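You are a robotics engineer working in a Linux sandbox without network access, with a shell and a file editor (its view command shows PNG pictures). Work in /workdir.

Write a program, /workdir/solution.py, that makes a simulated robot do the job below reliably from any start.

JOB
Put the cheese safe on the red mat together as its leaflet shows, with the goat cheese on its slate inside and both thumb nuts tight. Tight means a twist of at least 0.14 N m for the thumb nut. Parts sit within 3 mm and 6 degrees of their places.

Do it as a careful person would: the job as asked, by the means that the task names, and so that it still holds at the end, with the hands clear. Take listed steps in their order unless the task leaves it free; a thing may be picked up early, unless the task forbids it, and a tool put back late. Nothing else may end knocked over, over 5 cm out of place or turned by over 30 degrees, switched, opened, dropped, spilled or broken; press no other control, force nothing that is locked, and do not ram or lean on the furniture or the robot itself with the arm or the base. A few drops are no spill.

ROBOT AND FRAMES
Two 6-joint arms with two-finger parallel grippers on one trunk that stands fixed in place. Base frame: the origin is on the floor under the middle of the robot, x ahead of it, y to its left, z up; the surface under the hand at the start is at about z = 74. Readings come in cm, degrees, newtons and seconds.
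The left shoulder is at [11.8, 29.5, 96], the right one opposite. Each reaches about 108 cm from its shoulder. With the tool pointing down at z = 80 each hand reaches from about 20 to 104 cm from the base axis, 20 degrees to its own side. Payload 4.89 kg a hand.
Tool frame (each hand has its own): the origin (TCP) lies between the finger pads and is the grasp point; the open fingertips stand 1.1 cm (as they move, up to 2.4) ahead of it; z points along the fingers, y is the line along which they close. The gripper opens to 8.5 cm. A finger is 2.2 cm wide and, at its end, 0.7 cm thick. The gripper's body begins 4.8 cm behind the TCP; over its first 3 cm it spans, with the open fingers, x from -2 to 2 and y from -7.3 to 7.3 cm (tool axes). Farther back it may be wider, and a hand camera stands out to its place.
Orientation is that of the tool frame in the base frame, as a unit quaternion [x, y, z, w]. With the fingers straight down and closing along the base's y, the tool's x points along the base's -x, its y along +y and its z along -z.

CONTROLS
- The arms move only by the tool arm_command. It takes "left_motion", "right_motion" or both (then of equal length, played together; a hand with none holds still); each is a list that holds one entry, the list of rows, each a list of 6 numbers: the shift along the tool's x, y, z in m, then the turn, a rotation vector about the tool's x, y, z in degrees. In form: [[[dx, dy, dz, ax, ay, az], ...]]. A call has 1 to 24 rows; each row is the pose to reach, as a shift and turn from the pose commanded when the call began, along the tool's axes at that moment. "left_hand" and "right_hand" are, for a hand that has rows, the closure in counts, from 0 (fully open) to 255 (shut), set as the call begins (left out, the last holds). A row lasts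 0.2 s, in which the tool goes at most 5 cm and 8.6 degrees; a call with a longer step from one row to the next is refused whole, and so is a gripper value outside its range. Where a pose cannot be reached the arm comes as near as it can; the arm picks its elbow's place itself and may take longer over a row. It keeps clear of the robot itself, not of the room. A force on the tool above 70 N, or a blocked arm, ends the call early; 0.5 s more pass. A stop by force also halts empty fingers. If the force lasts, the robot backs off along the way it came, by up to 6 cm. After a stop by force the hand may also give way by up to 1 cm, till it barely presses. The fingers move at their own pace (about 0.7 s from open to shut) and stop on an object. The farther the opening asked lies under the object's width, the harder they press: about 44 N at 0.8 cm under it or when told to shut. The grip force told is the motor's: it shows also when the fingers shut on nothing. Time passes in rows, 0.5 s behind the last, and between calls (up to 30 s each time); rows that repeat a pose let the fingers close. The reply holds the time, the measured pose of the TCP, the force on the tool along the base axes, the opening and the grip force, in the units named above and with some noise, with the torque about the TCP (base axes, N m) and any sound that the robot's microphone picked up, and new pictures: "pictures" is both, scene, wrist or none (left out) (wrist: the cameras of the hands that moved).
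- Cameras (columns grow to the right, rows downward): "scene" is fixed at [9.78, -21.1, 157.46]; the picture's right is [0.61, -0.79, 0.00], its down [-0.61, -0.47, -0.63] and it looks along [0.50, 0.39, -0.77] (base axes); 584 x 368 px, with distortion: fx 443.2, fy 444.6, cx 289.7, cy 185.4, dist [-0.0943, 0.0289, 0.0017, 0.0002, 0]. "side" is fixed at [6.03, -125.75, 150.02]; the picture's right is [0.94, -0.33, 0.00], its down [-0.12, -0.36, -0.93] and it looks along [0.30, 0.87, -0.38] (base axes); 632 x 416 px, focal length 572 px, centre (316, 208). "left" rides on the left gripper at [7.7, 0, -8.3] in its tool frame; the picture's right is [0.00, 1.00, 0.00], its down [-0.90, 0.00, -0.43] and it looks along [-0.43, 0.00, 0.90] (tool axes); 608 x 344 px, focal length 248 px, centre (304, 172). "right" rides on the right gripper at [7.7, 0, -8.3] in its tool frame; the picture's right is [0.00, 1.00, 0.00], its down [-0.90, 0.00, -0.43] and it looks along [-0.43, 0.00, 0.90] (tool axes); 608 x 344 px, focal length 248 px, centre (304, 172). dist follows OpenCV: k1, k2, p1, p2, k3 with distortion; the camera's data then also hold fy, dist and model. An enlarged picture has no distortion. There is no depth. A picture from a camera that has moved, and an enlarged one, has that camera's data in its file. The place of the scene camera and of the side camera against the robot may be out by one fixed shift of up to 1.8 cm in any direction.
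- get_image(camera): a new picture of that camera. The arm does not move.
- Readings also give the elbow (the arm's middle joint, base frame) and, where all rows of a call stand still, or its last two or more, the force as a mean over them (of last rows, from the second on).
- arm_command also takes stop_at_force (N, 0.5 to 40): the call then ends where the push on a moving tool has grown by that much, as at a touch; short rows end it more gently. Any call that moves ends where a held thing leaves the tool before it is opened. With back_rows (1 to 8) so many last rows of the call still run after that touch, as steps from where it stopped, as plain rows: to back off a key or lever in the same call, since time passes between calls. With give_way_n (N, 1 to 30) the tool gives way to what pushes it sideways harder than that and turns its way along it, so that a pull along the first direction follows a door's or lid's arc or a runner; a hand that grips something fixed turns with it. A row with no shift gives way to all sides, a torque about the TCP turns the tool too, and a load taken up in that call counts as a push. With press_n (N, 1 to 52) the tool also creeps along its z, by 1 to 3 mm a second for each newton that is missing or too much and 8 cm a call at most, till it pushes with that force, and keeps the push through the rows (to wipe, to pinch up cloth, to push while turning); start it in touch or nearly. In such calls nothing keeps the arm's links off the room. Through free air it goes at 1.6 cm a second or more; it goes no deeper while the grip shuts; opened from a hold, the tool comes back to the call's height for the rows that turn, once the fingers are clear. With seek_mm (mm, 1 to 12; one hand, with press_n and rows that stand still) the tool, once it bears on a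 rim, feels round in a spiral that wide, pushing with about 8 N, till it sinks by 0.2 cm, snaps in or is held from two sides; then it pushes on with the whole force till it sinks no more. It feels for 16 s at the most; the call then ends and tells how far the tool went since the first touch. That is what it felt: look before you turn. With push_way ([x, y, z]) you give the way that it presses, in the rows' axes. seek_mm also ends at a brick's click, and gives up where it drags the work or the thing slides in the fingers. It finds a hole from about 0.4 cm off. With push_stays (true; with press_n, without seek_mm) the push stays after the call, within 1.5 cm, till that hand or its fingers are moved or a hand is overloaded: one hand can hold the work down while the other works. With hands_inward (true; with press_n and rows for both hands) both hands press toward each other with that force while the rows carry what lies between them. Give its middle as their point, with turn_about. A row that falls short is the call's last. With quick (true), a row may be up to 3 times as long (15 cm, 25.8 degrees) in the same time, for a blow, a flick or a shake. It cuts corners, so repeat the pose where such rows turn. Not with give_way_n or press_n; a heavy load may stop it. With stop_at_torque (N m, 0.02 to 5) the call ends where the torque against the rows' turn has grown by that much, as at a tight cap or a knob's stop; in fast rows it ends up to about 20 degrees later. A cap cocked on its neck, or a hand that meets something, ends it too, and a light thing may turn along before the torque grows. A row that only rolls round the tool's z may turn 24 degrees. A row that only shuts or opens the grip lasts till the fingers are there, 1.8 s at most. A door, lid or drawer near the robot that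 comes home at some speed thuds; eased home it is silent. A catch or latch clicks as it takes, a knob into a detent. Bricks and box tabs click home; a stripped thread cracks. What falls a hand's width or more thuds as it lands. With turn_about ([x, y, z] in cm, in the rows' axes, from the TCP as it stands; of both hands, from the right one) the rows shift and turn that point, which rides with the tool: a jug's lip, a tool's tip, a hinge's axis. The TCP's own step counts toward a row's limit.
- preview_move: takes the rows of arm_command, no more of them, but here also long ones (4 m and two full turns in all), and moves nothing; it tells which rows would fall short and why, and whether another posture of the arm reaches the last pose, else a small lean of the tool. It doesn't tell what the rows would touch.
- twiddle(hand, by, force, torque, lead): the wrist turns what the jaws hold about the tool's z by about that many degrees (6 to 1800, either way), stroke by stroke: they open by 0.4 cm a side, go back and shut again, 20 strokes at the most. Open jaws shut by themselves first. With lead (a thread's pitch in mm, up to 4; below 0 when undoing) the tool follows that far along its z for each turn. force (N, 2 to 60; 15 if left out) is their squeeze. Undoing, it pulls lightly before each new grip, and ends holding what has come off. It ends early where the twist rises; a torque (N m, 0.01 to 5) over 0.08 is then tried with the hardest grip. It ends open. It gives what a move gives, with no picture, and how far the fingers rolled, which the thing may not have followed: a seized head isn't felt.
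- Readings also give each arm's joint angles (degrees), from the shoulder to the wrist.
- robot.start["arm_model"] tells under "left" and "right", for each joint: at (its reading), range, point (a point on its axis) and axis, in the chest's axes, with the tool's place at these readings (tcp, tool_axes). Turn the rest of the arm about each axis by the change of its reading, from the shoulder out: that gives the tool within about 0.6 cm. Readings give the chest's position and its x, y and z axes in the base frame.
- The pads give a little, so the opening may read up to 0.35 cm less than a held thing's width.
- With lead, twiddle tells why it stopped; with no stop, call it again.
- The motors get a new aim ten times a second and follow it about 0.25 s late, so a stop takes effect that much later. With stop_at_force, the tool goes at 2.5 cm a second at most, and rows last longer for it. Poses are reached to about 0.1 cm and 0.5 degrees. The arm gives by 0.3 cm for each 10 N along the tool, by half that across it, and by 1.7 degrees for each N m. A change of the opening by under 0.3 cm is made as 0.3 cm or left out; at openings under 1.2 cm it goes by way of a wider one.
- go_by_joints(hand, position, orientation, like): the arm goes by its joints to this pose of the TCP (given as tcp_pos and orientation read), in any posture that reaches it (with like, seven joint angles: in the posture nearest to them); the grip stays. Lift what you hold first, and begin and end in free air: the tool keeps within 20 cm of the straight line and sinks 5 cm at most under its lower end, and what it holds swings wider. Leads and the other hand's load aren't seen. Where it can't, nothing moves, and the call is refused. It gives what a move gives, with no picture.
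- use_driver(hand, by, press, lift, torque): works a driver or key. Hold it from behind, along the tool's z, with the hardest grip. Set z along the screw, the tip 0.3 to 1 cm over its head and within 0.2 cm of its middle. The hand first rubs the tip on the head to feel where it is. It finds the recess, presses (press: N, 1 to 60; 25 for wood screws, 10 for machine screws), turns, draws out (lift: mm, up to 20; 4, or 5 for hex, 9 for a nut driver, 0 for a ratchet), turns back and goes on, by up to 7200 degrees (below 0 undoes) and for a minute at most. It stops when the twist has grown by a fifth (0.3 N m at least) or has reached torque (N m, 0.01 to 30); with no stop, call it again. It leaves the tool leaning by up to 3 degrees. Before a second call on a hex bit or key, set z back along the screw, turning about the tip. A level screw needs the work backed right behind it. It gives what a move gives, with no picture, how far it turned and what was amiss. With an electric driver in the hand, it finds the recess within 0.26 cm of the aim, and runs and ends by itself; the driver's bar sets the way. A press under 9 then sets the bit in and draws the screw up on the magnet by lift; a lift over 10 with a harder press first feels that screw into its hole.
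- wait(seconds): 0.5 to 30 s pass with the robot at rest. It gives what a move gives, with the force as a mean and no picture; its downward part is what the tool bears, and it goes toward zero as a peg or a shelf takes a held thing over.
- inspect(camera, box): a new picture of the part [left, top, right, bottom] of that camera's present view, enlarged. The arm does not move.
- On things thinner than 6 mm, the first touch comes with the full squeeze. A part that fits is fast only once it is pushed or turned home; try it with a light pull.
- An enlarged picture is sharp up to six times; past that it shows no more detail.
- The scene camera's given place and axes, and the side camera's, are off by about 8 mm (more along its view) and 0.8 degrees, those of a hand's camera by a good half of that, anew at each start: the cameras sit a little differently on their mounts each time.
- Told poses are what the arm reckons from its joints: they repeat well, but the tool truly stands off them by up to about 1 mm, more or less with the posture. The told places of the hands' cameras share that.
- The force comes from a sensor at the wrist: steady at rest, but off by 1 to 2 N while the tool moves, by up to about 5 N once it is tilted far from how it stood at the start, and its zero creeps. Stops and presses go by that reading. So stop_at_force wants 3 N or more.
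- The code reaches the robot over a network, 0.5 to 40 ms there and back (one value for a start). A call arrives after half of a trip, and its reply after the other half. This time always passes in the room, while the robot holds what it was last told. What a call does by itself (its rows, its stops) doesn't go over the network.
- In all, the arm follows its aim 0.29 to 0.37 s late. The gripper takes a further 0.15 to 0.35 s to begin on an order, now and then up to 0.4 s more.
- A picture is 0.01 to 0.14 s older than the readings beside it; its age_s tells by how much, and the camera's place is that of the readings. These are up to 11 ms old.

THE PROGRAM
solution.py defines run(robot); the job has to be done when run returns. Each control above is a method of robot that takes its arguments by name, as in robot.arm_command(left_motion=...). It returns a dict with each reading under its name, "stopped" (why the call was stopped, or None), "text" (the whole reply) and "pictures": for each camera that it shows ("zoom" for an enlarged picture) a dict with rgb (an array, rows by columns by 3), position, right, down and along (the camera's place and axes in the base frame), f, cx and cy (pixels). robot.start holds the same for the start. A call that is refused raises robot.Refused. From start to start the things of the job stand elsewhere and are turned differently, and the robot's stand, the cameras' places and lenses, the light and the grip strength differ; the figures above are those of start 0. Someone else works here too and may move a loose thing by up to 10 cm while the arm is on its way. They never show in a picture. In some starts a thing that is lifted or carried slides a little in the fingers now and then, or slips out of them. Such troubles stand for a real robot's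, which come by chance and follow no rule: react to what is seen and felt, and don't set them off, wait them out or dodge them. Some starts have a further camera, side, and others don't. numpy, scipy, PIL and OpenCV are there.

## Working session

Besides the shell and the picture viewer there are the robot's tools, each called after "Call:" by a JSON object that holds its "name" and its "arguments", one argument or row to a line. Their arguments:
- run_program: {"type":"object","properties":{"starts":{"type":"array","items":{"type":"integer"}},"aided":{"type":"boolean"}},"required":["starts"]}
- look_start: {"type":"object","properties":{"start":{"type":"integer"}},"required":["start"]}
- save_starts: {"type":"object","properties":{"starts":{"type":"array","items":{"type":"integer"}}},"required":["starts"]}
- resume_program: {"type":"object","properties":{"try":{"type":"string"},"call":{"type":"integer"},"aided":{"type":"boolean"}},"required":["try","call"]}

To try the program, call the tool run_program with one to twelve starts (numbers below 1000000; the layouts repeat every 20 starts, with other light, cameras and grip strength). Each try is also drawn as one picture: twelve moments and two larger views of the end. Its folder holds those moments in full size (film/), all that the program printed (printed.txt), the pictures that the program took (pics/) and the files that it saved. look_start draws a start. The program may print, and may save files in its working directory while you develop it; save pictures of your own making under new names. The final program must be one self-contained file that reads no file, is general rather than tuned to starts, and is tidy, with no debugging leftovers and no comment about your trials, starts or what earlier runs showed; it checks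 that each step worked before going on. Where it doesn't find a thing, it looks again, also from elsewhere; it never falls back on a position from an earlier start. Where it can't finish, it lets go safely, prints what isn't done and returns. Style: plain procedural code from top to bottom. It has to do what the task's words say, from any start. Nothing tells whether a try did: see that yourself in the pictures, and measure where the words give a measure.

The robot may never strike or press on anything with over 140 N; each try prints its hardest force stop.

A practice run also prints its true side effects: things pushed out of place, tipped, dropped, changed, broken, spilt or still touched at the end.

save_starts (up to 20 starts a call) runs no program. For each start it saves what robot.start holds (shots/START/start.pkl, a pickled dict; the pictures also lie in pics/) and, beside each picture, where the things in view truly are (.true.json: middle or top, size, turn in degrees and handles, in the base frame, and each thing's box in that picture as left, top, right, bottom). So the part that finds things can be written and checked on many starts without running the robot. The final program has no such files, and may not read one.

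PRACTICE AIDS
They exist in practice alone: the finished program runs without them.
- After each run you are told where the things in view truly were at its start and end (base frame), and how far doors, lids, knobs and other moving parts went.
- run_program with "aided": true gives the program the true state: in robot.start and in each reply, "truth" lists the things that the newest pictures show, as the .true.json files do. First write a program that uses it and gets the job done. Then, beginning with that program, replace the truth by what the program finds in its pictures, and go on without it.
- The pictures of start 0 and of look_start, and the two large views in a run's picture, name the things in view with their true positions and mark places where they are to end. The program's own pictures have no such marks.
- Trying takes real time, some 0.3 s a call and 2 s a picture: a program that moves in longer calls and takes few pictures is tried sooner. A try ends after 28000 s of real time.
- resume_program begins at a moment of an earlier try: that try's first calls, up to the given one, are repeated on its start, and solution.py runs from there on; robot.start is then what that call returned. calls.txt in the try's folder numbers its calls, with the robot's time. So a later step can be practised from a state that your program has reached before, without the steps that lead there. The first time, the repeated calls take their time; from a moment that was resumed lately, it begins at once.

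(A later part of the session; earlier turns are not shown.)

```bash
cd /workdir; wc -l src/*; cat src/e_steps.py
```

```text
  212 src/a_base.py
  122 src/b_arm.py
  176 src/c_see.py
  225 src/d_find.py
   20 src/d_truth.py
  715 src/e_steps.py
   59 src/z_debug.py
 1529 total


# ---------------------------------------------------------------- surveying

def frame_model(fitted):
    """The part by which the frame is best seen once these parts are on it, and its seat."""
    return next(((part, seat) for part, seat in fitted if part is ROOF), (FRAME, np.eye(4)))


def built(job, but=None, more=()):
    """The frame and what is on it, as blinds."""
    return [(job.frame @ seat, part.solids) for part, seat in [(FRAME, np.eye(4)), *job.done, *more] if part is not but]


def loose_blinds(job, but=None):
    return [(pose, part.solids) for part, pose in job.loose if part is not but]


def photograph_table(job):
    """Pictures of the whole table from both hands, each time from other places."""
    sway, views = (0, 0, 1, -1)[job.surveys % 4], []
    job.surveys += 1
    for hand in job.hands:
        park(hand)
    for hand in job.hands:
        for x in (50, 66, 82):
            target = x - 5 * abs(sway), (17 + 7 * sway) * hand.side - 3, TABLE
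            travel(hand, within_reach(hand, eye_pose(target, 41, 20 * sway, 12)))
            views.append(look(hand))
        hand.white = np.median([table_white(view) for view in views[-3:]], axis=0)
        park(hand)
    return views


def loose_places(job, views, part):
    """Where loose parts of this kind seem to be, the likeliest first. A nut on a stud never counts as loose."""
    places, taken = [], [job.frame @ seat for other, seat in (STEPS if part is NUT else job.done) if other is part]
    for foot in part.feet:
        for score, pose in likely_places(views, part, TABLE + foot, built(job)):
            if (abs((inv(job.frame) @ pose)[:2, 3]).max() < 6.4) == (foot > 0.5):
                known = any(other is part and apart(pose, place) < 1 for other, place in job.loose or ())
                places.append((score * 1.5 ** known * 0.7 ** sum(apart(pose, m) < 1.5 for m in job.misses), pose))
    found = []
    for score, pose in sorted(places, key=lambda place: -place[0]):
        if score > 0.08 and all(apart(pose, other) > 2 for other in taken + found):
            found.append(pose)
    return found


def survey(job):
    """Finds the frame, the parts that are still loose, and whatever else stands on the table."""
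    follow_frame(job, choose_hand(job, job.frame))
    views, loose, places = photograph_table(job), [], {}
    for part in (SLATE, CHEESE, PANEL, ROOF, NUT):
        count = sum(other is part for other, _ in STEPS[len(job.done):])
        places[part.name] = loose_places(job, views, part)[:5] if count else []
        loose += [(part, pose) for pose in places[part.name][:count]]
    near, far = table_ends(views)
    job.loose, job.clutter, job.clearing = loose, clutter(views, near, far), clearing(views)
    job.holder = [(pose, HOLDER.solids) for _, pose in likely_places(views, HOLDER, TABLE, built(job))
                  if apart(pose, job.frame) > 9][:1]
    job.nut_spots = places[NUT.name]
    job.panel_spots = blue_spots(views, built(job) + loose_blinds(job, but=PANEL), far) + places[PANEL.name][:4]


# ---------------------------------------------------------------- the frame and the cameras

def calibrate(job, hand):
    """Finds how the hand's camera sits on its mount, by looking at the frame from all round. Gives the views."""
    matches, heading = [], arm_plane(hand, job.frame @ DOWN)[0]
    for index, roll in enumerate(np.linspace(-140, 140, 7)):
        distance, slant = ((25, 25.5), (33, 12))[index % 2]
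        tool = within_reach(hand, eye_pose(job.frame[:3, 3] + (0, 0, 6), distance, heading + roll, slant))
        (move if index else travel)(hand, tool)
        view = look(hand, outline(FRAME, job.frame, 1.5))
        starts = [seek(view, FRAME, shift(z=z) @ job.frame, 2.5, 6, step=0.25) for z in (-1.2, -0.4, 0.4, 1.2)]
        _, share, found = max((fit([view], FRAME, start, (1, 1, 1, 0.5, 0.5, 8)) for start in starts),
                              key=lambda result: result[1])
        matches += found if share > 0.7 else []
        if index > len(matches) + 1:
            raise Setback('the frame is not where it seemed to be')
    values, guess = np.zeros(12), at_height(job.frame, TABLE)
    for span in (1, 0.3, 0.1, 0.06):
        values = solve(matches, lambda v: np.concatenate(
            [edge_errors(m, m.view.told @ from_vector(v[6:]), guess @ from_vector(v[:6])) for m in matches]),
            values, (2, 2, 0.05, 0.1, 0.1, 10) + (0.5,) * 6, span)
    job.frame, hand.mount = guess @ from_vector(values[:6]), from_vector(values[6:])
    hand.table = job.frame[2, 3]
    for match in matches:
        match.view.pose = match.view.told @ hand.mount
    park(hand)
    return [match.view for match in matches]


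def turn_to_studs(job, views):
    """Turns the frame's axes to suit STEPS: brass studs on the first diagonal, and the dowel (-, +) the far one."""
    yellowness = np.zeros(4)
    for view, (index, (x, y)) in product(views, enumerate(CORNERS)):
        pin = apply(inv(view.pose) @ job.frame, [[(x, y, z) for z in np.linspace(10.3, 11.3, 6)]])
        _, green, blue = sample(view.image, project(view.lens, pin))[0].T + 10
        yellowness[index] += np.median(np.log(green / blue))
    first = int(yellowness[1::2].sum() > yellowness[::2].sum())
    job.frame = max((job.frame @ turn(z=quarter) for quarter in QUARTERS[first::2]),
                    key=lambda pose: apply(pose, (-POST, POST, 0))[0])
    print('studs', yellowness / len(views), to_vector(job.frame))


def find_frame(job):
    places = likely_places(photograph_table(job), FRAME, TABLE)
    if not places:
        raise Setback('the frame is not to be seen')
    job.frame = max(places, key=lambda place: place[0] * 0.5 ** sum(apart(place[1], m) < 2 for m in job.misses))[1]
    job.misses.append(job.frame)
    for hand in job.hands:
        views = calibrate(job, hand)
    job.misses.clear()
    turn_to_studs(job, views)


def measure_frame(job, hand, views, more=(), far=False):
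    """Renews the frame's pose as this hand sees it. Tells whether the frame was recognised."""
    model, seat = frame_model([*job.done, *more])
    blinds = built(job, model, more) + ([(views[0].tool @ hand.grip, hand.part.solids)] if hand.part else [])
    guess = at_height(upright(job.frame), hand.table) @ seat
    if far:
        guess = seek(views[0], model, guess, 12, 44, blinds, 0.3)
    pose, share = locate(views, model, guess, 0.8, 3, (1, 1, 0.03, 0.06, 0.06, 8), blinds)
    found = share > (0.7 if far else 0.58)
    if found:
        job.frame = pose @ inv(seat)
    return found


def follow_frame(job, hand):
    """Looks whether the frame has been shifted or turned, and takes note of it."""
    heading = arm_plane(hand, job.frame @ DOWN)[0]
    for roll, distance in ((0, 33), (70, 36), (-70, 40)):
        travel(hand, within_reach(hand, eye_pose(job.frame[:3, 3] + (0, 0, 6), distance, heading + roll, 12)))
        views = [look(hand)]
        if measure_frame(job, hand, views) or measure_frame(job, hand, views, far=True):
            return


# ---------------------------------------------------------------- gripping

def grip_of(part, yaw=0, lean=0):
    """The tool's pose on the part. It leans about the line along which the fingers close."""
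    return shift(z=part.tips + tips_ahead(part.width)) @ turn(z=yaw) @ turn(y=lean) @ DOWN


def points_in(blinds):
    return np.vstack([apply(pose, list(product(*(np.linspace(a, b, int((b - a) / 0.7) + 2) for a, b in zip(*limits)))))
                      for pose, boxes in blinds for limits in boxes])


def clearance(tool, opening, obstacles):
    """The least gap between the obstacles and the hand as it comes in along its axis; below zero if it hits them."""
    boxes, points = hand_boxes(opening), apply(inv(tool), obstacles)
    points = points[(norm(points[:, :2], axis=1) < 14) & (points[:, 2] < 6), None]
    beside = np.maximum(boxes[:, 0, :2] - points[..., :2], points[..., :2] - boxes[:, 1, :2]).max(axis=2)
    return np.maximum(beside, points[..., 2] - boxes[:, 1, 2]).min(initial=3.0)


def failed_tries(job, tool):
    return sum(apart(tool, miss) < 1.5 and norm(to_vector(inv(miss) @ tool)[3:]) < 25 for miss in job.misses)


def choose_grip(job, hand, part, pose, lean, others):
    """The tool's pose on the part that keeps the hand clearest of other things and lets its camera see the part."""
    beyond = norm(job.clutter[:, :2] - pose[:2, 3], axis=1) > part.width / 2 + 0.8
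    obstacles = np.vstack([job.clutter[beyond], points_in(others + job.holder)])

    def merit(grip):
        tool = pose @ grip
        roll = abs(wrist_roll(hand, tool))
        view = SimpleNamespace(lens=hand.lens, image=hand.lens['rgb'], pose=shift(z=4) @ tool @ CAMERA, blinds=others)
        return (min(clearance(tool, part.gape, obstacles), 2.0) + in_sight(view, apply(pose, part.edges[:, 0])).mean()
                - 0.6 * (roll / 150) ** 3 - 100 * (roll > 160) - 1.5 * failed_tries(job, tool))

    grip = max((grip_of(part, yaw, lean) for yaw in range(0, 360, part.period or 10)), key=merit)
    if part is NUT and clearance(pose @ grip, part.gape, obstacles) < -0.2:
        raise Setback('there is no room for the hand over the thumb nut')
    print('grip', part.name, hand.name, to_vector(pose)[[0, 1, 2, 5]], 'roll', round(wrist_roll(hand, pose @ grip)),
          'clear', round(clearance(pose @ grip, part.gape, obstacles), 2), 'lean', lean)
    return grip


def reach_to(hand, place):
    return spare_reach(hand, shift(*place[:2, 3], TRAVEL_HEIGHT) @ DOWN)


def choose_hand(job, *places):
    """The hand that reaches these places best. The other one makes way."""
    hand = max(job.hands, key=lambda h: min(reach_to(h, place) for place in places))
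    for other in job.hands:
        if other is not hand:
            park(other)
    return hand


def choose_hold(job, hand, part, seat):
    """The part's turn on its seat and the hand's lean on it: none, unless the arm is too short for a far panel."""
    def merit(hold):
        turned, lean = hold
        tool = shift(z=10) @ job.frame @ turned @ grip_of(part, 0, lean)
        return 500 * min(spare_reach(hand, tool), 0.9) - 20 * abs(lean) - abs(wrist_roll(hand, tool))

    return max(product([seat @ turn(z=yaw) for yaw in range(0, 360, part.period or 90)],
                       range(-32, 33, 4) if part is PANEL else [0]), key=merit)


def reach_for(job, hand, part, pose, lean=0, height_slack=0.08):
    """Brings the open fingers down round the part, measuring it on the way."""
    others = [(place, boxes) for place, boxes in built(job) + loose_blinds(job)
              if boxes is not part.solids or apart(place, pose) > 1]
    grip = choose_grip(job, hand, part, pose, lean, others)
    job.misses.append(pose @ grip)
    pose = shift(z=hand.table - TABLE) @ pose
    set_fingers(hand, part.gape)
    for height in (min(12.0, 95 - (pose @ grip)[2, 3]), part.top - part.tips + 1.0):
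        travel(hand, within_reach(hand, shift(z=height) @ pose @ grip))
        pose, share = locate([look(hand, outline(part, pose, 1.5))], part, pose, 1.2, 6,
                             (1, 1, height_slack, 1, 1, 8), others)
        pose = upright(pose)
        if share < 0.6:
            raise Setback(f'the {part.name} is not where it seemed to be')
    goal = pose @ grip
    settle(hand, shift(z=height) @ goal, [(1, 0, 2), (-1, 0, 2)], 0.06)
    if not lower(hand, goal[2, 3], 0.4) and hand.tool[2, 3] > goal[2, 3] + 0.25:
        raise Setback(f'the hand met something on its way down to the {part.name}')
    job.misses.pop()


def close_on(hand, part, grip, width, gape):
    set_fingers(hand, part.width - part.squeeze)
    if abs(hand.opening - width) > 0.2:
        set_fingers(hand, gape)
        raise Setback(f'the fingers did not close on the {part.name}')
    hand.part, hand.grip = part, inv(grip)
    hand.source = hand.tool @ hand.grip


def fetch(job, part, seat):
    """Picks up a loose part. Gives the hand and the part's seat. One that lies on the frame is taken first."""
    loose = [item for item in job.loose if item[0] is part]
    if not loose:
        raise Setback(f'no {part.name} is to be seen')
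    _, pose = item = min(loose, key=lambda item: item[1][2, 3] < TABLE + 0.7)
    job.loose = [other for other in job.loose if other is not item]
    hand = choose_hand(job, pose, job.frame @ seat)
    seat, lean = choose_hold(job, hand, part, seat)
    reach_for(job, hand, part, pose, lean)
    close_on(hand, part, grip_of(part, 0, lean), part.width, part.gape)
    rise(hand)
    return hand, seat


def measure_grip(job, hand, views, slide=0.3):
    """Renews the part's pose in the fingers, where it may have slid or swung; the roof may also turn on its knob."""
    tool, on_knob = views[0].tool, hand.part is ROOF
    slack = 0.4, 0.04, slide, 0.3, 4, 6 if on_knob else 0.3
    pose, share = max((locate(views, hand.part, tool @ hand.grip, 6 * slide, 8, slack, built(job), axis)
                       for axis in ((1, 2) if on_knob else (1,))), key=lambda result: result[1])
    print('in hand', to_vector(grip_of(hand.part, 0) @ inv(tool) @ pose), round(share, 2))
    if share < 0.6:
        raise Setback(f'the {hand.part.name} is askew in the fingers')
    hand.grip = inv(tool) @ pose


def release(hand):
    """Lets go in two stages, so that the fingers still guide the part as it settles."""
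    part, hand.part = hand.part, None
    set_fingers(hand, max(part.width, hand.opening) + 0.35)
    set_fingers(hand, part.gape)


def put_back(hand):
    """Sets what the hand holds down where it was picked up."""
    goal = hand.source @ inv(hand.grip)
    travel(hand, shift(z=4) @ goal)
    for aside in (0, 0.15, -0.15, 0):
        settle(hand, shift(z=2) @ goal @ shift(y=aside), outline(hand.part, hand.grip)[::2], 0.06)
        lower(hand, goal[2, 3] - 0.3, 0.2)
        if hand.tool[2, 3] < goal[2, 3] + 0.3:
            break
    release(hand)
    rise(hand)


# ---------------------------------------------------------------- taking up panels and nuts that have fallen

def look_round(job, hand, spot, radius, height):
    """Enlarged views from four sides of what is on a spot."""
    set_fingers(hand, OPEN)
    views, heading = [], arm_plane(hand, spot @ DOWN)[0]
    for roll in (-135, -45, 45, 135):
        tool = within_reach(hand, eye_pose(spot[:3, 3] + (0, 0, 4.5), 31, heading + roll, 32))
        while clearance(tool, OPEN, job.clutter) < 1:
            tool = within_reach(hand, shift(z=1) @ tool)
        with suppress(Setback):
            travel(hand, tool)
        views.append(look(hand, spot[:3, 3] + corners_of((-radius, -radius, 0), (radius, radius, height))))
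    return views


def things_around(job, middle, extent, more=()):
    """Points in all that stands on the table, but for the part with this middle and extent."""
    things = np.vstack([job.clutter - (0, 0, z) for z in range(0, 14, 2)])
< truncated lines 317-413 >
..., hand, spot, 9, 9), at_height(spot, TABLE + 4.5)[:3, 3],
                     built(job) + loose_blinds(job, but=PANEL))


def lay_flat(job, hand, things):
    """Leaves the panel lying in the clearing, with its length along x."""
    rests = [turn(x=90)] + [turn(x=tip) @ turn(y=spin) for tip in (-30, 30) for spin in (0, 90)]
    panel = min((job.clearing @ MIDDLE @ rest @ inv(MIDDLE) @ flip for rest in rests for flip in FLIPS),
                key=lambda pose: strain(hand, pose @ inv(hand.grip)))
    set_down(hand, shift(z=hand.table - outline(PANEL, panel)[:, 2].min()) @ panel @ inv(hand.grip), things)


def tip_up(job, taker, lean):
    """The other hand pinches the panel in the clearing and tips it up, so that the taker gets its top rail."""
    giver = next(hand for hand in job.hands if hand is not taker)
    park(taker)
    lying = [panel @ flip for panel in panels_at(job, giver, job.clearing) for flip in FLIPS]
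    lying = [panel for panel in lying if panel[2, 1] > 0.97 and panel[1, 2] * giver.side < -0.8]
    if not lying:
        raise Setback('the panel does not lie where it was put')
    hold, = panel_holds(job, lying[:1], PINCHES[1:2], [np.eye(4)])
    take_hold(job, giver, hold)
    raised = shift(z=1.2) @ lying[0] @ turn(x=-45)
    move(giver, shift(z=1.2) @ giver.tool, 0.4)
    if not move(giver, raised @ hold.grip, 0.5):
        raise Setback('the panel could not be tipped up')
    take_hold(job, taker, best_hold(job, taker, panel_holds(job, [raised], top_grips(lean))))
    release(giver)
    back_away(giver)
    park(giver)


def fetch_upset_panel(job, seat):
    """Like fetch, for panels that may no longer stand upright in their holder."""
    job.loose = [item for item in job.loose if item[0] is not PANEL]
    spots = list(job.panel_spots)
    while spots:
        spot = spots.pop(0)
        hand = choose_hand(job, spot, job.frame @ seat)
        panels = panels_at(job, hand, spot)
        if not panels:
            job.panel_spots = [other for other in job.panel_spots if other is not spot]
            continue
        turned, lean = choose_hold(job, hand, PANEL, seat)
        top, side = (best_hold(job, hand, panel_holds(job, panels, grips))
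                     for grips in (top_grips(lean), SIDE_GRIPS + PINCHES))
        if top.merit > min(side.merit, -0.4):
            take_hold(job, hand, top)
        else:
            take_hold(job, hand, side)
            lay_flat(job, hand, side.things)
            if side.width == PANEL.width:
                spots.insert(0, job.clearing)
                continue
            hand = max(job.hands, key=lambda h: reach_to(h, job.frame @ seat))
            turned, lean = choose_hold(job, hand, PANEL, seat)
            tip_up(job, hand, lean)
        rise(hand)
        return hand, turned
    raise Setback('no panel is to be seen')


def nut_holds(job, nut):
    """Holds across the nut's knurl or by its ends. Each has the lean at which it is set down, which may help it up."""
    things, holds = things_around(job, nut, (1.8, 1.8, 1.8)), []
    heading, lowest = np.degrees(np.arctan2(nut[1, 2], nut[0, 2])), apply(nut, TUMBLED_NUT.edges[:, 0])[:, 2].min()
    ways = [(NUT, nut @ inv(KNURL), yaw) for yaw in range(0, 360, 15 if abs(nut[2, 2]) > 0.98 else 180)]
    ways += [(TUMBLED_NUT, nut, yaw) for yaw in (90, 270) if abs(nut[2, 2]) < 0.2]
    leans = [(lean, lean, aside) for lean in (0, -25, 25, 50) for aside in (0, -0.6, 0.6)] + [(50, -40, 0), (-40, 50, 0)]
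    for (part, pose, yaw), (lean, after, aside) in product(ways, leans):
        tips = shift(*nut[:3, 3]) @ turn(z=heading + yaw) @ turn(y=lean) @ DOWN @ shift(aside, 0, 0.6)
        tips[2, 3] = max(tips[2, 3], lowest + 0.15 + 1.1 * abs(tips[2, 0]))
        goal = tips @ shift(z=-tips_ahead(part.width))
        merit = 1.2 * (turn(y=after) @ DOWN @ inv(goal) @ nut)[2, 2] - 0.3 * abs(aside) - 0.2 * (part is not NUT)
        holds.append(SimpleNamespace(part=part, goal=goal, grip=inv(pose) @ goal, width=part.width, gape=part.gape,
                                     things=things, after=after, merit=merit))
    return holds


def stand_nut(job):
    """Brings a nut to the clearing and turns it, a quarter at a time, until it stands. Gives its pose."""
    job.loose = [item for item in job.loose if item[0] is not NUT]
    spots, handled = list(job.nut_spots), 0
    while spots and handled < 6:
        spot = spots.pop(0)
        hand = choose_hand(job, spot)
        nut = nut_in(look_round(job, hand, spot, 2.5, 2.5), shift(z=hand.table - TABLE) @ spot, built(job))
        if nut is None or any(apart(nut, job.frame @ seat) < 0.6 for part, seat in STEPS if part is NUT):
            job.misses.append(spot)
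            continue
        hold = best_hold(job, hand, nut_holds(job, nut))
        if tilt_of(nut) < 6 and hold.merit > 1.6 and hold.after == 0:
            return shift(z=TABLE - hand.table) @ upright(nut) @ inv(KNURL)
        take_hold(job, hand, hold)
        attitude = turn(z=90 * hand.side * np.sign(hold.after or 1)) @ turn(y=hold.after) @ DOWN
        middle = at_height(job.clearing, hand.table + 0.95)
        set_down(hand, middle @ attitude @ shift(*-(inv(hold.goal) @ nut)[:3, 3]), hold.things)
        spots, handled = [job.clearing], handled + 1
    raise Setback('no thumb nut could be stood up')


# ---------------------------------------------------------------- putting parts on the frame

def over_seat(job, hand, seat, height):
    """The tool's pose that holds the part at this height over its seat."""
    return job.frame @ shift(z=height) @ seat @ inv(hand.grip)


def height_over(job, hand, seat):
    return (inv(job.frame @ seat) @ hand.tool @ hand.grip)[2, 3]


def take_sight(job, hand, seat, closeup):
    """Measures the part in the fingers and the frame. The close-up spans the given points about the seat."""
    views = [look(hand), look(hand, apply(job.frame @ seat, closeup))]
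    measure_grip(job, hand, views)
    if not measure_frame(job, hand, views):
        raise Setback('the frame is not where it was')


def line_up(job, hand, seat, height, within):
    goal, points = over_seat(job, hand, seat, height), outline(hand.part, hand.grip)[::2]
    move(hand, goal, 1.0)
    settle(hand, goal, points if hand.part.period else hand.grip[None, :3, 3], within)


def lower_to(job, hand, seat, height, step, force=4.0):
    arrived = lower(hand, hand.tool[2, 3] - height_over(job, hand, seat) + height, step, force)
    print('lowered', arrived, to_vector(inv(job.frame @ seat) @ hand.tool @ hand.grip))
    return arrived


def is_home(job, hand, seat, limit):
    """Whether the part is down on its seat. It may be lower than reckoned, if it has slid."""
    if height_over(job, hand, seat) > limit:
        with suppress(Setback):
            measure_grip(job, hand, [look(hand)])
    return height_over(job, hand, seat) < limit


def put_inside(job, hand, seat):
    """Lowers the slate or the cheese between the posts."""
    travel(hand, over_seat(job, hand, seat, 13.3 - seat[2, 3]))
    take_sight(job, hand, seat, outline(FRAME, inv(seat)))
    travel(hand, over_seat(job, hand, seat, 2.0))
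    take_sight(job, hand, seat, [(-6.5, -4, 0), (-6.5, 4, 0), (2, 0, 4)])
    line_up(job, hand, seat, 1.0, 0.04)
    lower_to(job, hand, seat, -0.3, 0.08)
    return is_home(job, hand, seat, 0.33)


def put_panel(job, hand, seat):
    travel(hand, within_reach(hand, over_seat(job, hand, seat, 11.5)))
    take_sight(job, hand, seat, [(-6.5, -1.5, 8.6), (-6.5, 1.5, 8.6), (-3, 0, 17.8)])
    line_up(job, hand, seat, 10.0, 0.04)
    if lower_to(job, hand, seat, 9.1, 0.3) and lower_to(job, hand, seat, 7.9, 0.1):
        if lower_to(job, hand, seat, 0.5, 0.4, 8):
            lower_to(job, hand, seat, -0.3, 0.08)
    return is_home(job, hand, seat, 2.0)


def put_roof(job, hand, seat):
    travel(hand, over_seat(job, hand, seat, 3.5) @ shift(x=-3.3))
    take_sight(job, hand, seat, [(-6.8, -7, 0), (-6.8, 7, 0), (-1.5, -6.8, 4.4), (-1.5, 6.8, 4.4)])
    move(hand, over_seat(job, hand, seat, 3.3), 1.0)
    line_up(job, hand, seat, 2.2, 0.04)
    lower_to(job, hand, seat, -0.3, 0.1)
    return is_home(job, hand, seat, 0.5)


def feel_height(job, hand, seat):
    """Touches the roof with the nut, which tells the height between them better than a picture does."""
    spot = shift(*(-0.43 * seat[:2, 3])) @ seat
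    for height in (3.0, 0.6):
        move(hand, over_seat(job, hand, spot, height), 0.8)
    if lower_to(job, hand, spot, -0.6, 0.05, 3.0):
        raise Setback('the thumb nut did not touch the roof')
    job.frame = shift(z=height_over(job, hand, spot)) @ job.frame
    move(hand, shift(z=2.8) @ hand.tool, 0.5)


def put_nut(job, hand, seat):
    """Holds the nut just over the stud's tip, from where it sinks onto the thread without jolting the cheese."""
    travel(hand, within_reach(hand, over_seat(job, hand, seat, 4.0)))
    take_sight(job, hand, seat, [(-1.5, -1.5, 0), (-1.5, 1.5, 0), (1.5, 0, 5.6)])
    feel_height(job, hand, seat)
    move(hand, over_seat(job, hand, seat, 2.8), 1.0)
    view = look(hand, apply(job.frame @ seat, [(-0.8, -1.3, 0.7), (-0.8, 1.3, 0.7), (1.3, 0, 4.4)]))
    measure_grip(job, hand, [view], 0.005)
    guess = job.frame @ at_height(seat, STUD_TOP)
    tip, share = locate([view], STUD_TIP, guess, 0.3, 0, (0.2, 0.2, 0.005, 0.01, 0.01, 0.01))
    print('tip', (tip - guess)[:3, 3], share)
    if share < 0.7:
        return False
    job.frame = shift(*(tip - guess)[:3, 3]) @ job.frame
    line_up(job, hand, seat, 1.25, 0.025)
    measure_grip(job, hand, [look(hand, outline(NUT, hand.tool @ hand.grip, 0.5))], 0.005)
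    off = to_vector(inv(job.frame @ seat @ shift(z=1.25)) @ hand.tool @ hand.grip)
    print('over stud', off)
    return norm(off[:2]) < 0.07 and abs(off[2]) < 0.1 and norm(off[3:5]) < 3


def sits(job, hand, part, seat, highest):
    """Whether the part is on its seat, no higher than that, as seen from two sides."""
    rise(hand)
    for yaw in (0, 40):
        views = []
        for aside in (-7, 7):
            eye = eye_pose(job.frame[:3, 3] + (0, 0, 9), 23, yaw_of(hand.tool @ DOWN) + yaw * (aside < 0), 25.5)
            travel(hand, within_reach(hand, eye @ shift(y=aside)))
            views.append(look(hand, outline(FRAME, job.frame, 2.0)))
        if measure_frame(job, hand, views, [(part, seat)]):
            pose, share = max((locate(views, part, job.frame @ seat @ shift(z=z), 0.4, 3, (0.15, 0.15, 0.3, 0.7, 0.7, 2),
                                      built(job)) for z in np.arange(0, highest, 0.3)), key=lambda result: result[1])
            off = to_vector(inv(job.frame @ seat @ shift(z=part.top / 2)) @ pose @ shift(z=part.top / 2))
            print('sits', part.name, off, round(share, 2))
            in_place = norm(off[:2]) < (0.4 if part is NUT else 0.25) and -0.25 < off[2] < highest and norm(off[3:]) < 4
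            if share > 0.55 and in_place and any(shows_tint(view, part, pose) for view in views):
                return True
    return False


def fetch_and_put(job, part, seat):
    """Gives the hand that did it."""
    if job.setbacks:
        job.upset.add(part.name)
    if part is NUT and part.name in job.upset:
        pose = stand_nut(job)
        job.loose.append((NUT, pose))
    hand, seat = fetch_upset_panel(job, seat) if part is PANEL and part.name in job.upset else fetch(job, part, seat)
    put = {PANEL.name: put_panel, ROOF.name: put_roof, NUT.name: put_nut}.get(part.name, put_inside)
    if not any(put(job, hand, seat) for _ in range(5)):
        raise Setback(f'the {part.name} does not go into its place')
    release(hand)
    return hand


def twiddle(hand, **options):
    """Tells whether the twist rose to the torque that was asked for."""
    reply = note(hand, hand.robot.twiddle(hand=hand.name, **options))
    print('twiddle', options, reply['stopped'], reply['fingers rolled'], reply['strokes'], to_vector(hand.tool @ DOWN))
    if 'nothing' in (reply['stopped'] or ''):
        raise Setback('the fingers have come off the thumb nut')
    return 'torque asked' in (reply['stopped'] or '')


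def tighten(job, seat):
    """Runs a nut down its stud with light strokes, then turns it tight, asking for less only if the fingers slip."""
    hand = choose_hand(job, job.frame @ seat)
    reach_for(job, hand, NUT, at_height(job.frame, TABLE) @ seat @ shift(z=0.4), height_slack=0.3)
    tight = (any(twiddle(hand, by=1800, force=15, torque=0.06, lead=1.0) for _ in range(5))
             and any(twiddle(hand, by=200, torque=torque) for torque in (0.2, 0.2, 0.18, 0.18, 0.16, 0.16)))
    set_fingers(hand, NUT.gape)
    follow_frame(job, hand)
    if not (tight and sits(job, hand, NUT, seat, 0.25)):
        raise Setback('a thumb nut is not tight')


def install(job, part, seat):
    """Puts a part on its seat, unless an earlier try has left it there, and sees that it sits."""
    highest = 0.8 if part is NUT else 0.25
    if job.setbacks and sits(job, choose_hand(job, job.frame @ seat), part, seat, highest):
        job.loose = [item for item in job.loose if item[0] is not part or apart(item[1], job.frame @ seat) > 2]
    elif not sits(job, fetch_and_put(job, part, seat), part, seat, highest):
        raise Setback(f'the {part.name} does not sit in its place')
    if part is NUT:
        tighten(job, seat)
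    job.done.append((part, seat))


# ---------------------------------------------------------------- the job

def free_hands(job):
    for hand in sorted(job.hands, key=lambda h: h.part is not None):
        with suppress(Setback):
            if hand.part:
                put_back(hand)
        if hand.part:
            release(hand)
        with suppress(Setback):
            park(hand)


def persist(job, step, *arguments):
    """Does a step. After a setback it frees the hands, surveys the table again and starts the step over."""
    job.setbacks = 0
    while job.setbacks < 8:
        try:
            if job.setbacks and job.loose is not None:
                survey(job)
            return step(job, *arguments)
        except Setback as setback:
            print('Setback:', setback)
            job.setbacks += 1
            free_hands(job)
    raise Setback('eight tries at one step failed')


def run(robot):
    job = SimpleNamespace(hands=[new_hand(robot, name) for name in ('left', 'right')], frame=None, loose=None,
                          clutter=None, clearing=None, holder=[], panel_spots=[], nut_spots=[], upset=set(), done=[],
                          misses=[], surveys=0, setbacks=0)
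    try:
        persist(job, find_frame)
        persist(job, survey)
        for part, seat in STEPS:
            persist(job, install, part, seat)
        print('The cheese safe is together and both thumb nuts are tight.')
    except (Setback, robot.Refused) as reason:
        print(f'Not finished: {reason}. Still to be fitted:', ', '.join(part.name for part, _ in STEPS[len(job.done):]))
    free_hands(job)
```

```bash
cd /workdir; grep -n "tip\|over stud\|Setback\|grip thumb" runs/066_start76/log.txt | head -30; sed -n 1,12p runs/066_start76/log.txt | cut -c1-200; ls runs/066_start76 | head -40; ls runs/066_start76/pics | wc -l; cat src/z_debug.py
```

```text
118:grip thumb nut right [71.25 -2.5  74.    0.  ] roll -1 clear 0.35 lean 0
127:  [065 t=721 stud tip 1.00/1.00 n=32 [78.07 -4.08 85.58  0.    0.01 -1.76]]
128:tip [-0.05  0.   -0.  ] 1.0
131:over stud [-0.06 -0.02 -0.02 -0.49  1.54  0.11]
137:grip thumb nut right [ 78.13  -4.07  85.05 178.21] roll 0 clear 0.7 lean 0
148:grip thumb nut left [74.25 13.25 74.    0.  ] roll 2 clear 1.75 lean 0
157:  [081 t=1009 stud tip 0.00/0.00 n=0 [89.97  5.51 85.64 -0.01  0.   -6.4 ]]
158:tip [0. 0. 0.] 0.0
165:  [085 t=1030 stud tip 0.00/0.00 n=0 [89.99  5.51 85.64 -0.01  0.   -6.51]]
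166:tip [0. 0. 0.] 0.0
173:  [089 t=1050 stud tip 0.00/0.00 n=0 [89.96  5.54 85.6  -0.01 -0.   -6.41]]
174:tip [0. 0. 0.] 0.0
181:  [093 t=1071 stud tip 0.00/0.00 n=0 [89.97  5.51 85.59 -0.01  0.   -6.46]]
182:tip [0. 0. 0.] 0.0
189:  [097 t=1092 stud tip 0.00/0.00 n=0 [90.    5.48 85.57 -0.01  0.   -6.62]]
190:tip [0. 0. 0.] 0.0
191:Setback: the thumb nut does not go into its place
208:grip thumb nut left [74.26 13.38 73.91 -0.  ] roll 2 clear 1.76 lean 0
217:  [112 t=1260 stud tip 0.00/0.00 n=7 [90.04  5.49 85.6  -0.02  0.   -6.45]]
218:tip [ 0.04 -0.    0.  ] 0.0
225:  [116 t=1281 stud tip 0.00/0.00 n=9 [89.95  5.5  85.6  -0.01  0.   -6.47]]
226:tip [-0.03 -0.02 -0.  ] 0.0
233:  [120 t=1302 stud tip 0.00/0.00 n=0 [89.98  5.49 85.59 -0.01  0.01 -6.53]]
234:tip [0. 0. 0.] 0.0
241:  [124 t=1322 stud tip 0.00/0.00 n=0 [89.99  5.5  85.62 -0.01  0.   -6.48]]
242:tip [0. 0. 0.] 0.0
249:  [128 t=1343 stud tip 0.00/0.00 n=0 [89.97  5.52 85.63 -0.01  0.01 -6.47]]
250:tip [0. 0. 0.] 0.0
251:Setback: the thumb nut does not go into its place
268:grip thumb nut left [74.38 13.43 73.91 -0.  ] roll 2 clear 1.85 lean 0
studs [0.42 1.03 0.32 0.87] [ 83.69   1.22  74.04   0.14   0.1  177.99]
  [001 t=98 frame 0.88/0.87 n=379 [ 83.62   1.31  74.03   0.     0.   177.89]]
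spots [([63.25, 11.0], 0.227), ([91.25, -9.0], 0.09), ([30.75, -19.0], 0.077), ([31.75, -39.0], 0.067)]
SURVEY 2 [ 83.62   1.31 177.89] [('slate', [79.0, -19.8, 74.0, 36.4]), ('cheese', [83.5, -30.2, 74.0, 0.0]), ('panel', [63.2, 11.0, 74.5, 94.0]), ('panel', [67.5, 11.2, 74.5, 94.0]), ('panel', [59.0, 
grip slate right [ 79.   -19.75  74.    36.42] roll 30 clear 2.24 lean 0
  [002 t=147 slate 1.00/1.00 n=110 [ 79.14 -19.87  74.06  -0.12   0.04  36.18]]
  [003 t=152 slate 1.00/1.00 n=110 [ 79.13 -19.84  74.05  -0.04   0.14  36.21]]
  [004 t=170 slate 0.72/0.71 n=150 [83.64  1.26 87.36 -0.2  -0.01 -2.2 ]]
in hand [-0.02 -0.02 -0.03  0.06  0.07  0.09] 0.72
  [005 t=170 frame 0.92/0.92 n=547 [ 83.73   1.22  74.05   0.02   0.01 178.  ]]
  [006 t=176 slate 0.94/0.94 n=178 [83.78  1.23 76.87  0.25  0.27 -1.97]]
in hand [-0.02 -0.02 -0.03  0.1   0.17  0.13] 0.94
calls.txt
film
film.png
fit001_frame.jpg
fit002_slate.jpg
fit003_slate.jpg
fit004_slate.jpg
fit005_frame.jpg
fit006_slate.jpg
fit007_frame.jpg
fit008_frame.jpg
fit009_slate.jpg
fit010_chees.jpg
fit011_chees.jpg
fit012_chees.jpg
fit013_frame.jpg
fit014_chees.jpg
fit015_frame.jpg
fit016_frame.jpg
fit017_chees.jpg
fit018_panel.jpg
fit019_panel.jpg
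fit020_panel.jpg
fit021_frame.jpg
fit022_frame.jpg
fit023_panel.jpg
fit024_panel.jpg
fit025_panel.jpg
fit026_panel.jpg
fit027_frame.jpg
fit028_panel.jpg
fit029_panel.jpg
fit030_frame.jpg
fit031_panel.jpg
fit032_panel.jpg
fit033_frame.jpg
fit034_panel.jpg
fit035_panel.jpg
fit036_frame.jpg
fit037_frame.jpg
684

np.set_printoptions(precision=2,suppress=True,linewidth=200)
import pickle as _pk
import builtins as _b
def print(*a):
    with open('log.txt','a') as f: _b.print(*a,file=f)
    if str(a[0]).startswith(('Setback','Not fin','The cheese','SOUND','STOP')): _b.print(f'{_now[0]:.0f}',*a)
_locate=locate; _n=[0]; _now=[0]; _fit=fit; _last=[]
def fit(*a,**k):
    r=_fit(*a,**k); _last.append(r); del _last[:-2]; return r
def locate(views,part,guess,*a,**k):
    pose,share=_locate(views,part,guess,*a,**k)
    ms=max(_last,key=lambda r:r[1])[2]; ims=[]
    for v in views:
        im=v.lens['rgb'][:,:,::-1].copy()
        for m in ms:
            if m.view is not v: continue
            u=project(m.view.lens,apply(inv(m.view.pose)@pose,m.points)); e=edge_errors(m,m.view.pose,pose)
            ok=(m.weight>0.15)&(abs(e)<0.03+0.5/m.scale)
            for p,o in zip(u,ok): cv2.circle(im,(int((p[0]-.5)*16),int((p[1]-.5)*16)),14,(0,255,0) if o else (255,0,255),-1,cv2.LINE_AA,4)
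        ims.append(cv2.resize(im,(608,344)))
    _n[0]+=1
    cv2.imwrite(f'fit{_n[0]:03d}_{part.name[:5]}.jpg',np.hstack(ims[:2]),[cv2.IMWRITE_JPEG_QUALITY,88])
    if share<0.72: _pk.dump(([{k:x for k,x in vars(v).items() if k!='image'} for v in views],part.name,guess,a,k),open(f'fit{_n[0]:03d}.pkl','wb'))
    print(f'  [{_n[0]:03d} t={_now[0]:.0f} {part.name} {share:.2f}/{min(r[1] for r in _last):.2f} n={sum(len(m.points) for m in ms)} {to_vector(pose)}]')
    return pose,share
_note=note
def note(hand,r):
    _now[0]=r['time']
    if r.get('heard'): print('SOUND',r['time'],r['heard'])
    if r.get('stopped') and 'as much as was asked' not in r['stopped'] and 'torque asked' not in r['stopped']: print('STOP',r['time'],r['stopped'][:150],r[hand.name+'_tcp_pos'])
    return _note(hand,r)
_photo=photograph_table
def photograph_table(job):
    vs=_photo(job)
    cv2.imwrite(f'survey{job.surveys}.jpg',np.vstack([np.hstack([vs[i].lens['rgb'],vs[i+3].lens['rgb']]) for i in (2,1,0)])[:,:,::-1])
    _pk.dump(([{k:x for k,x in vars(v).items() if k!='image'} for v in vs],job.frame,len(job.done)),open(f'survey{job.surveys}.pkl','wb'))
    return vs
_survey=survey
def survey(job):
    _survey(job); print('SURVEY',job.surveys,to_vector(job.frame)[[0,1,5]],[(p.name,to_vector(q)[[0,1,2,5]].round(1).tolist()) for p,q in job.loose],'clearing',job.clearing[:2,3])
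_install=install
def dump_job(job,tag):
    P=[SLATE,CHEESE,PANEL,ROOF,NUT]; ix=lambda p:[q is p for q in P].index(True)
    d=dict(holder=job.holder,clearing=job.clearing,panel_spots=job.panel_spots,nut_spots=job.nut_spots,upset=job.upset,frame=job.frame,loose=[(ix(p),q) for p,q in job.loose],clutter=job.clutter,n=len(job.done),surveys=job.surveys,
           hands=[{k:(dict(v,rgb=v['rgb'].shape) if k=='lens' else v) for k,v in vars(h).items() if k in('drift','mount','lens','white','table')} for h in job.hands])
    _pk.dump(d,open(f'job_{tag}.pkl','wb'))
def install(job,*a):
    dump_job(job,f'{len(job.done)}_{_now[0]:.1f}'); return _install(job,*a)
_panels_in=panels_in; _m=[0]
def panels_in(views,centre,blinds):
    _m[0]+=1; r=_panels_in(views,centre,blinds)
    _pk.dump(([{k:x for k,x in vars(v).items() if k!='image'} for v in views],centre,blinds,r),open(f'round{_m[0]}.pkl','wb'))
    print(f'ROUND {_m[0]} t={_now[0]:.0f}',centre,len(r)); return r
_nut_in=nut_in
def nut_in(views,spot,blinds):
    _m[0]+=1; r=_nut_in(views,spot,blinds)
    _pk.dump(([{k:x for k,x in vars(v).items() if k!='image'} for v in views],spot,blinds,r),open(f'nut{_m[0]}.pkl','wb'))
    print(f'NUT {_m[0]} t={_now[0]:.0f}',spot[:3,3],None if r is None else (r[:3,3],r[:3,2])); return r
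```

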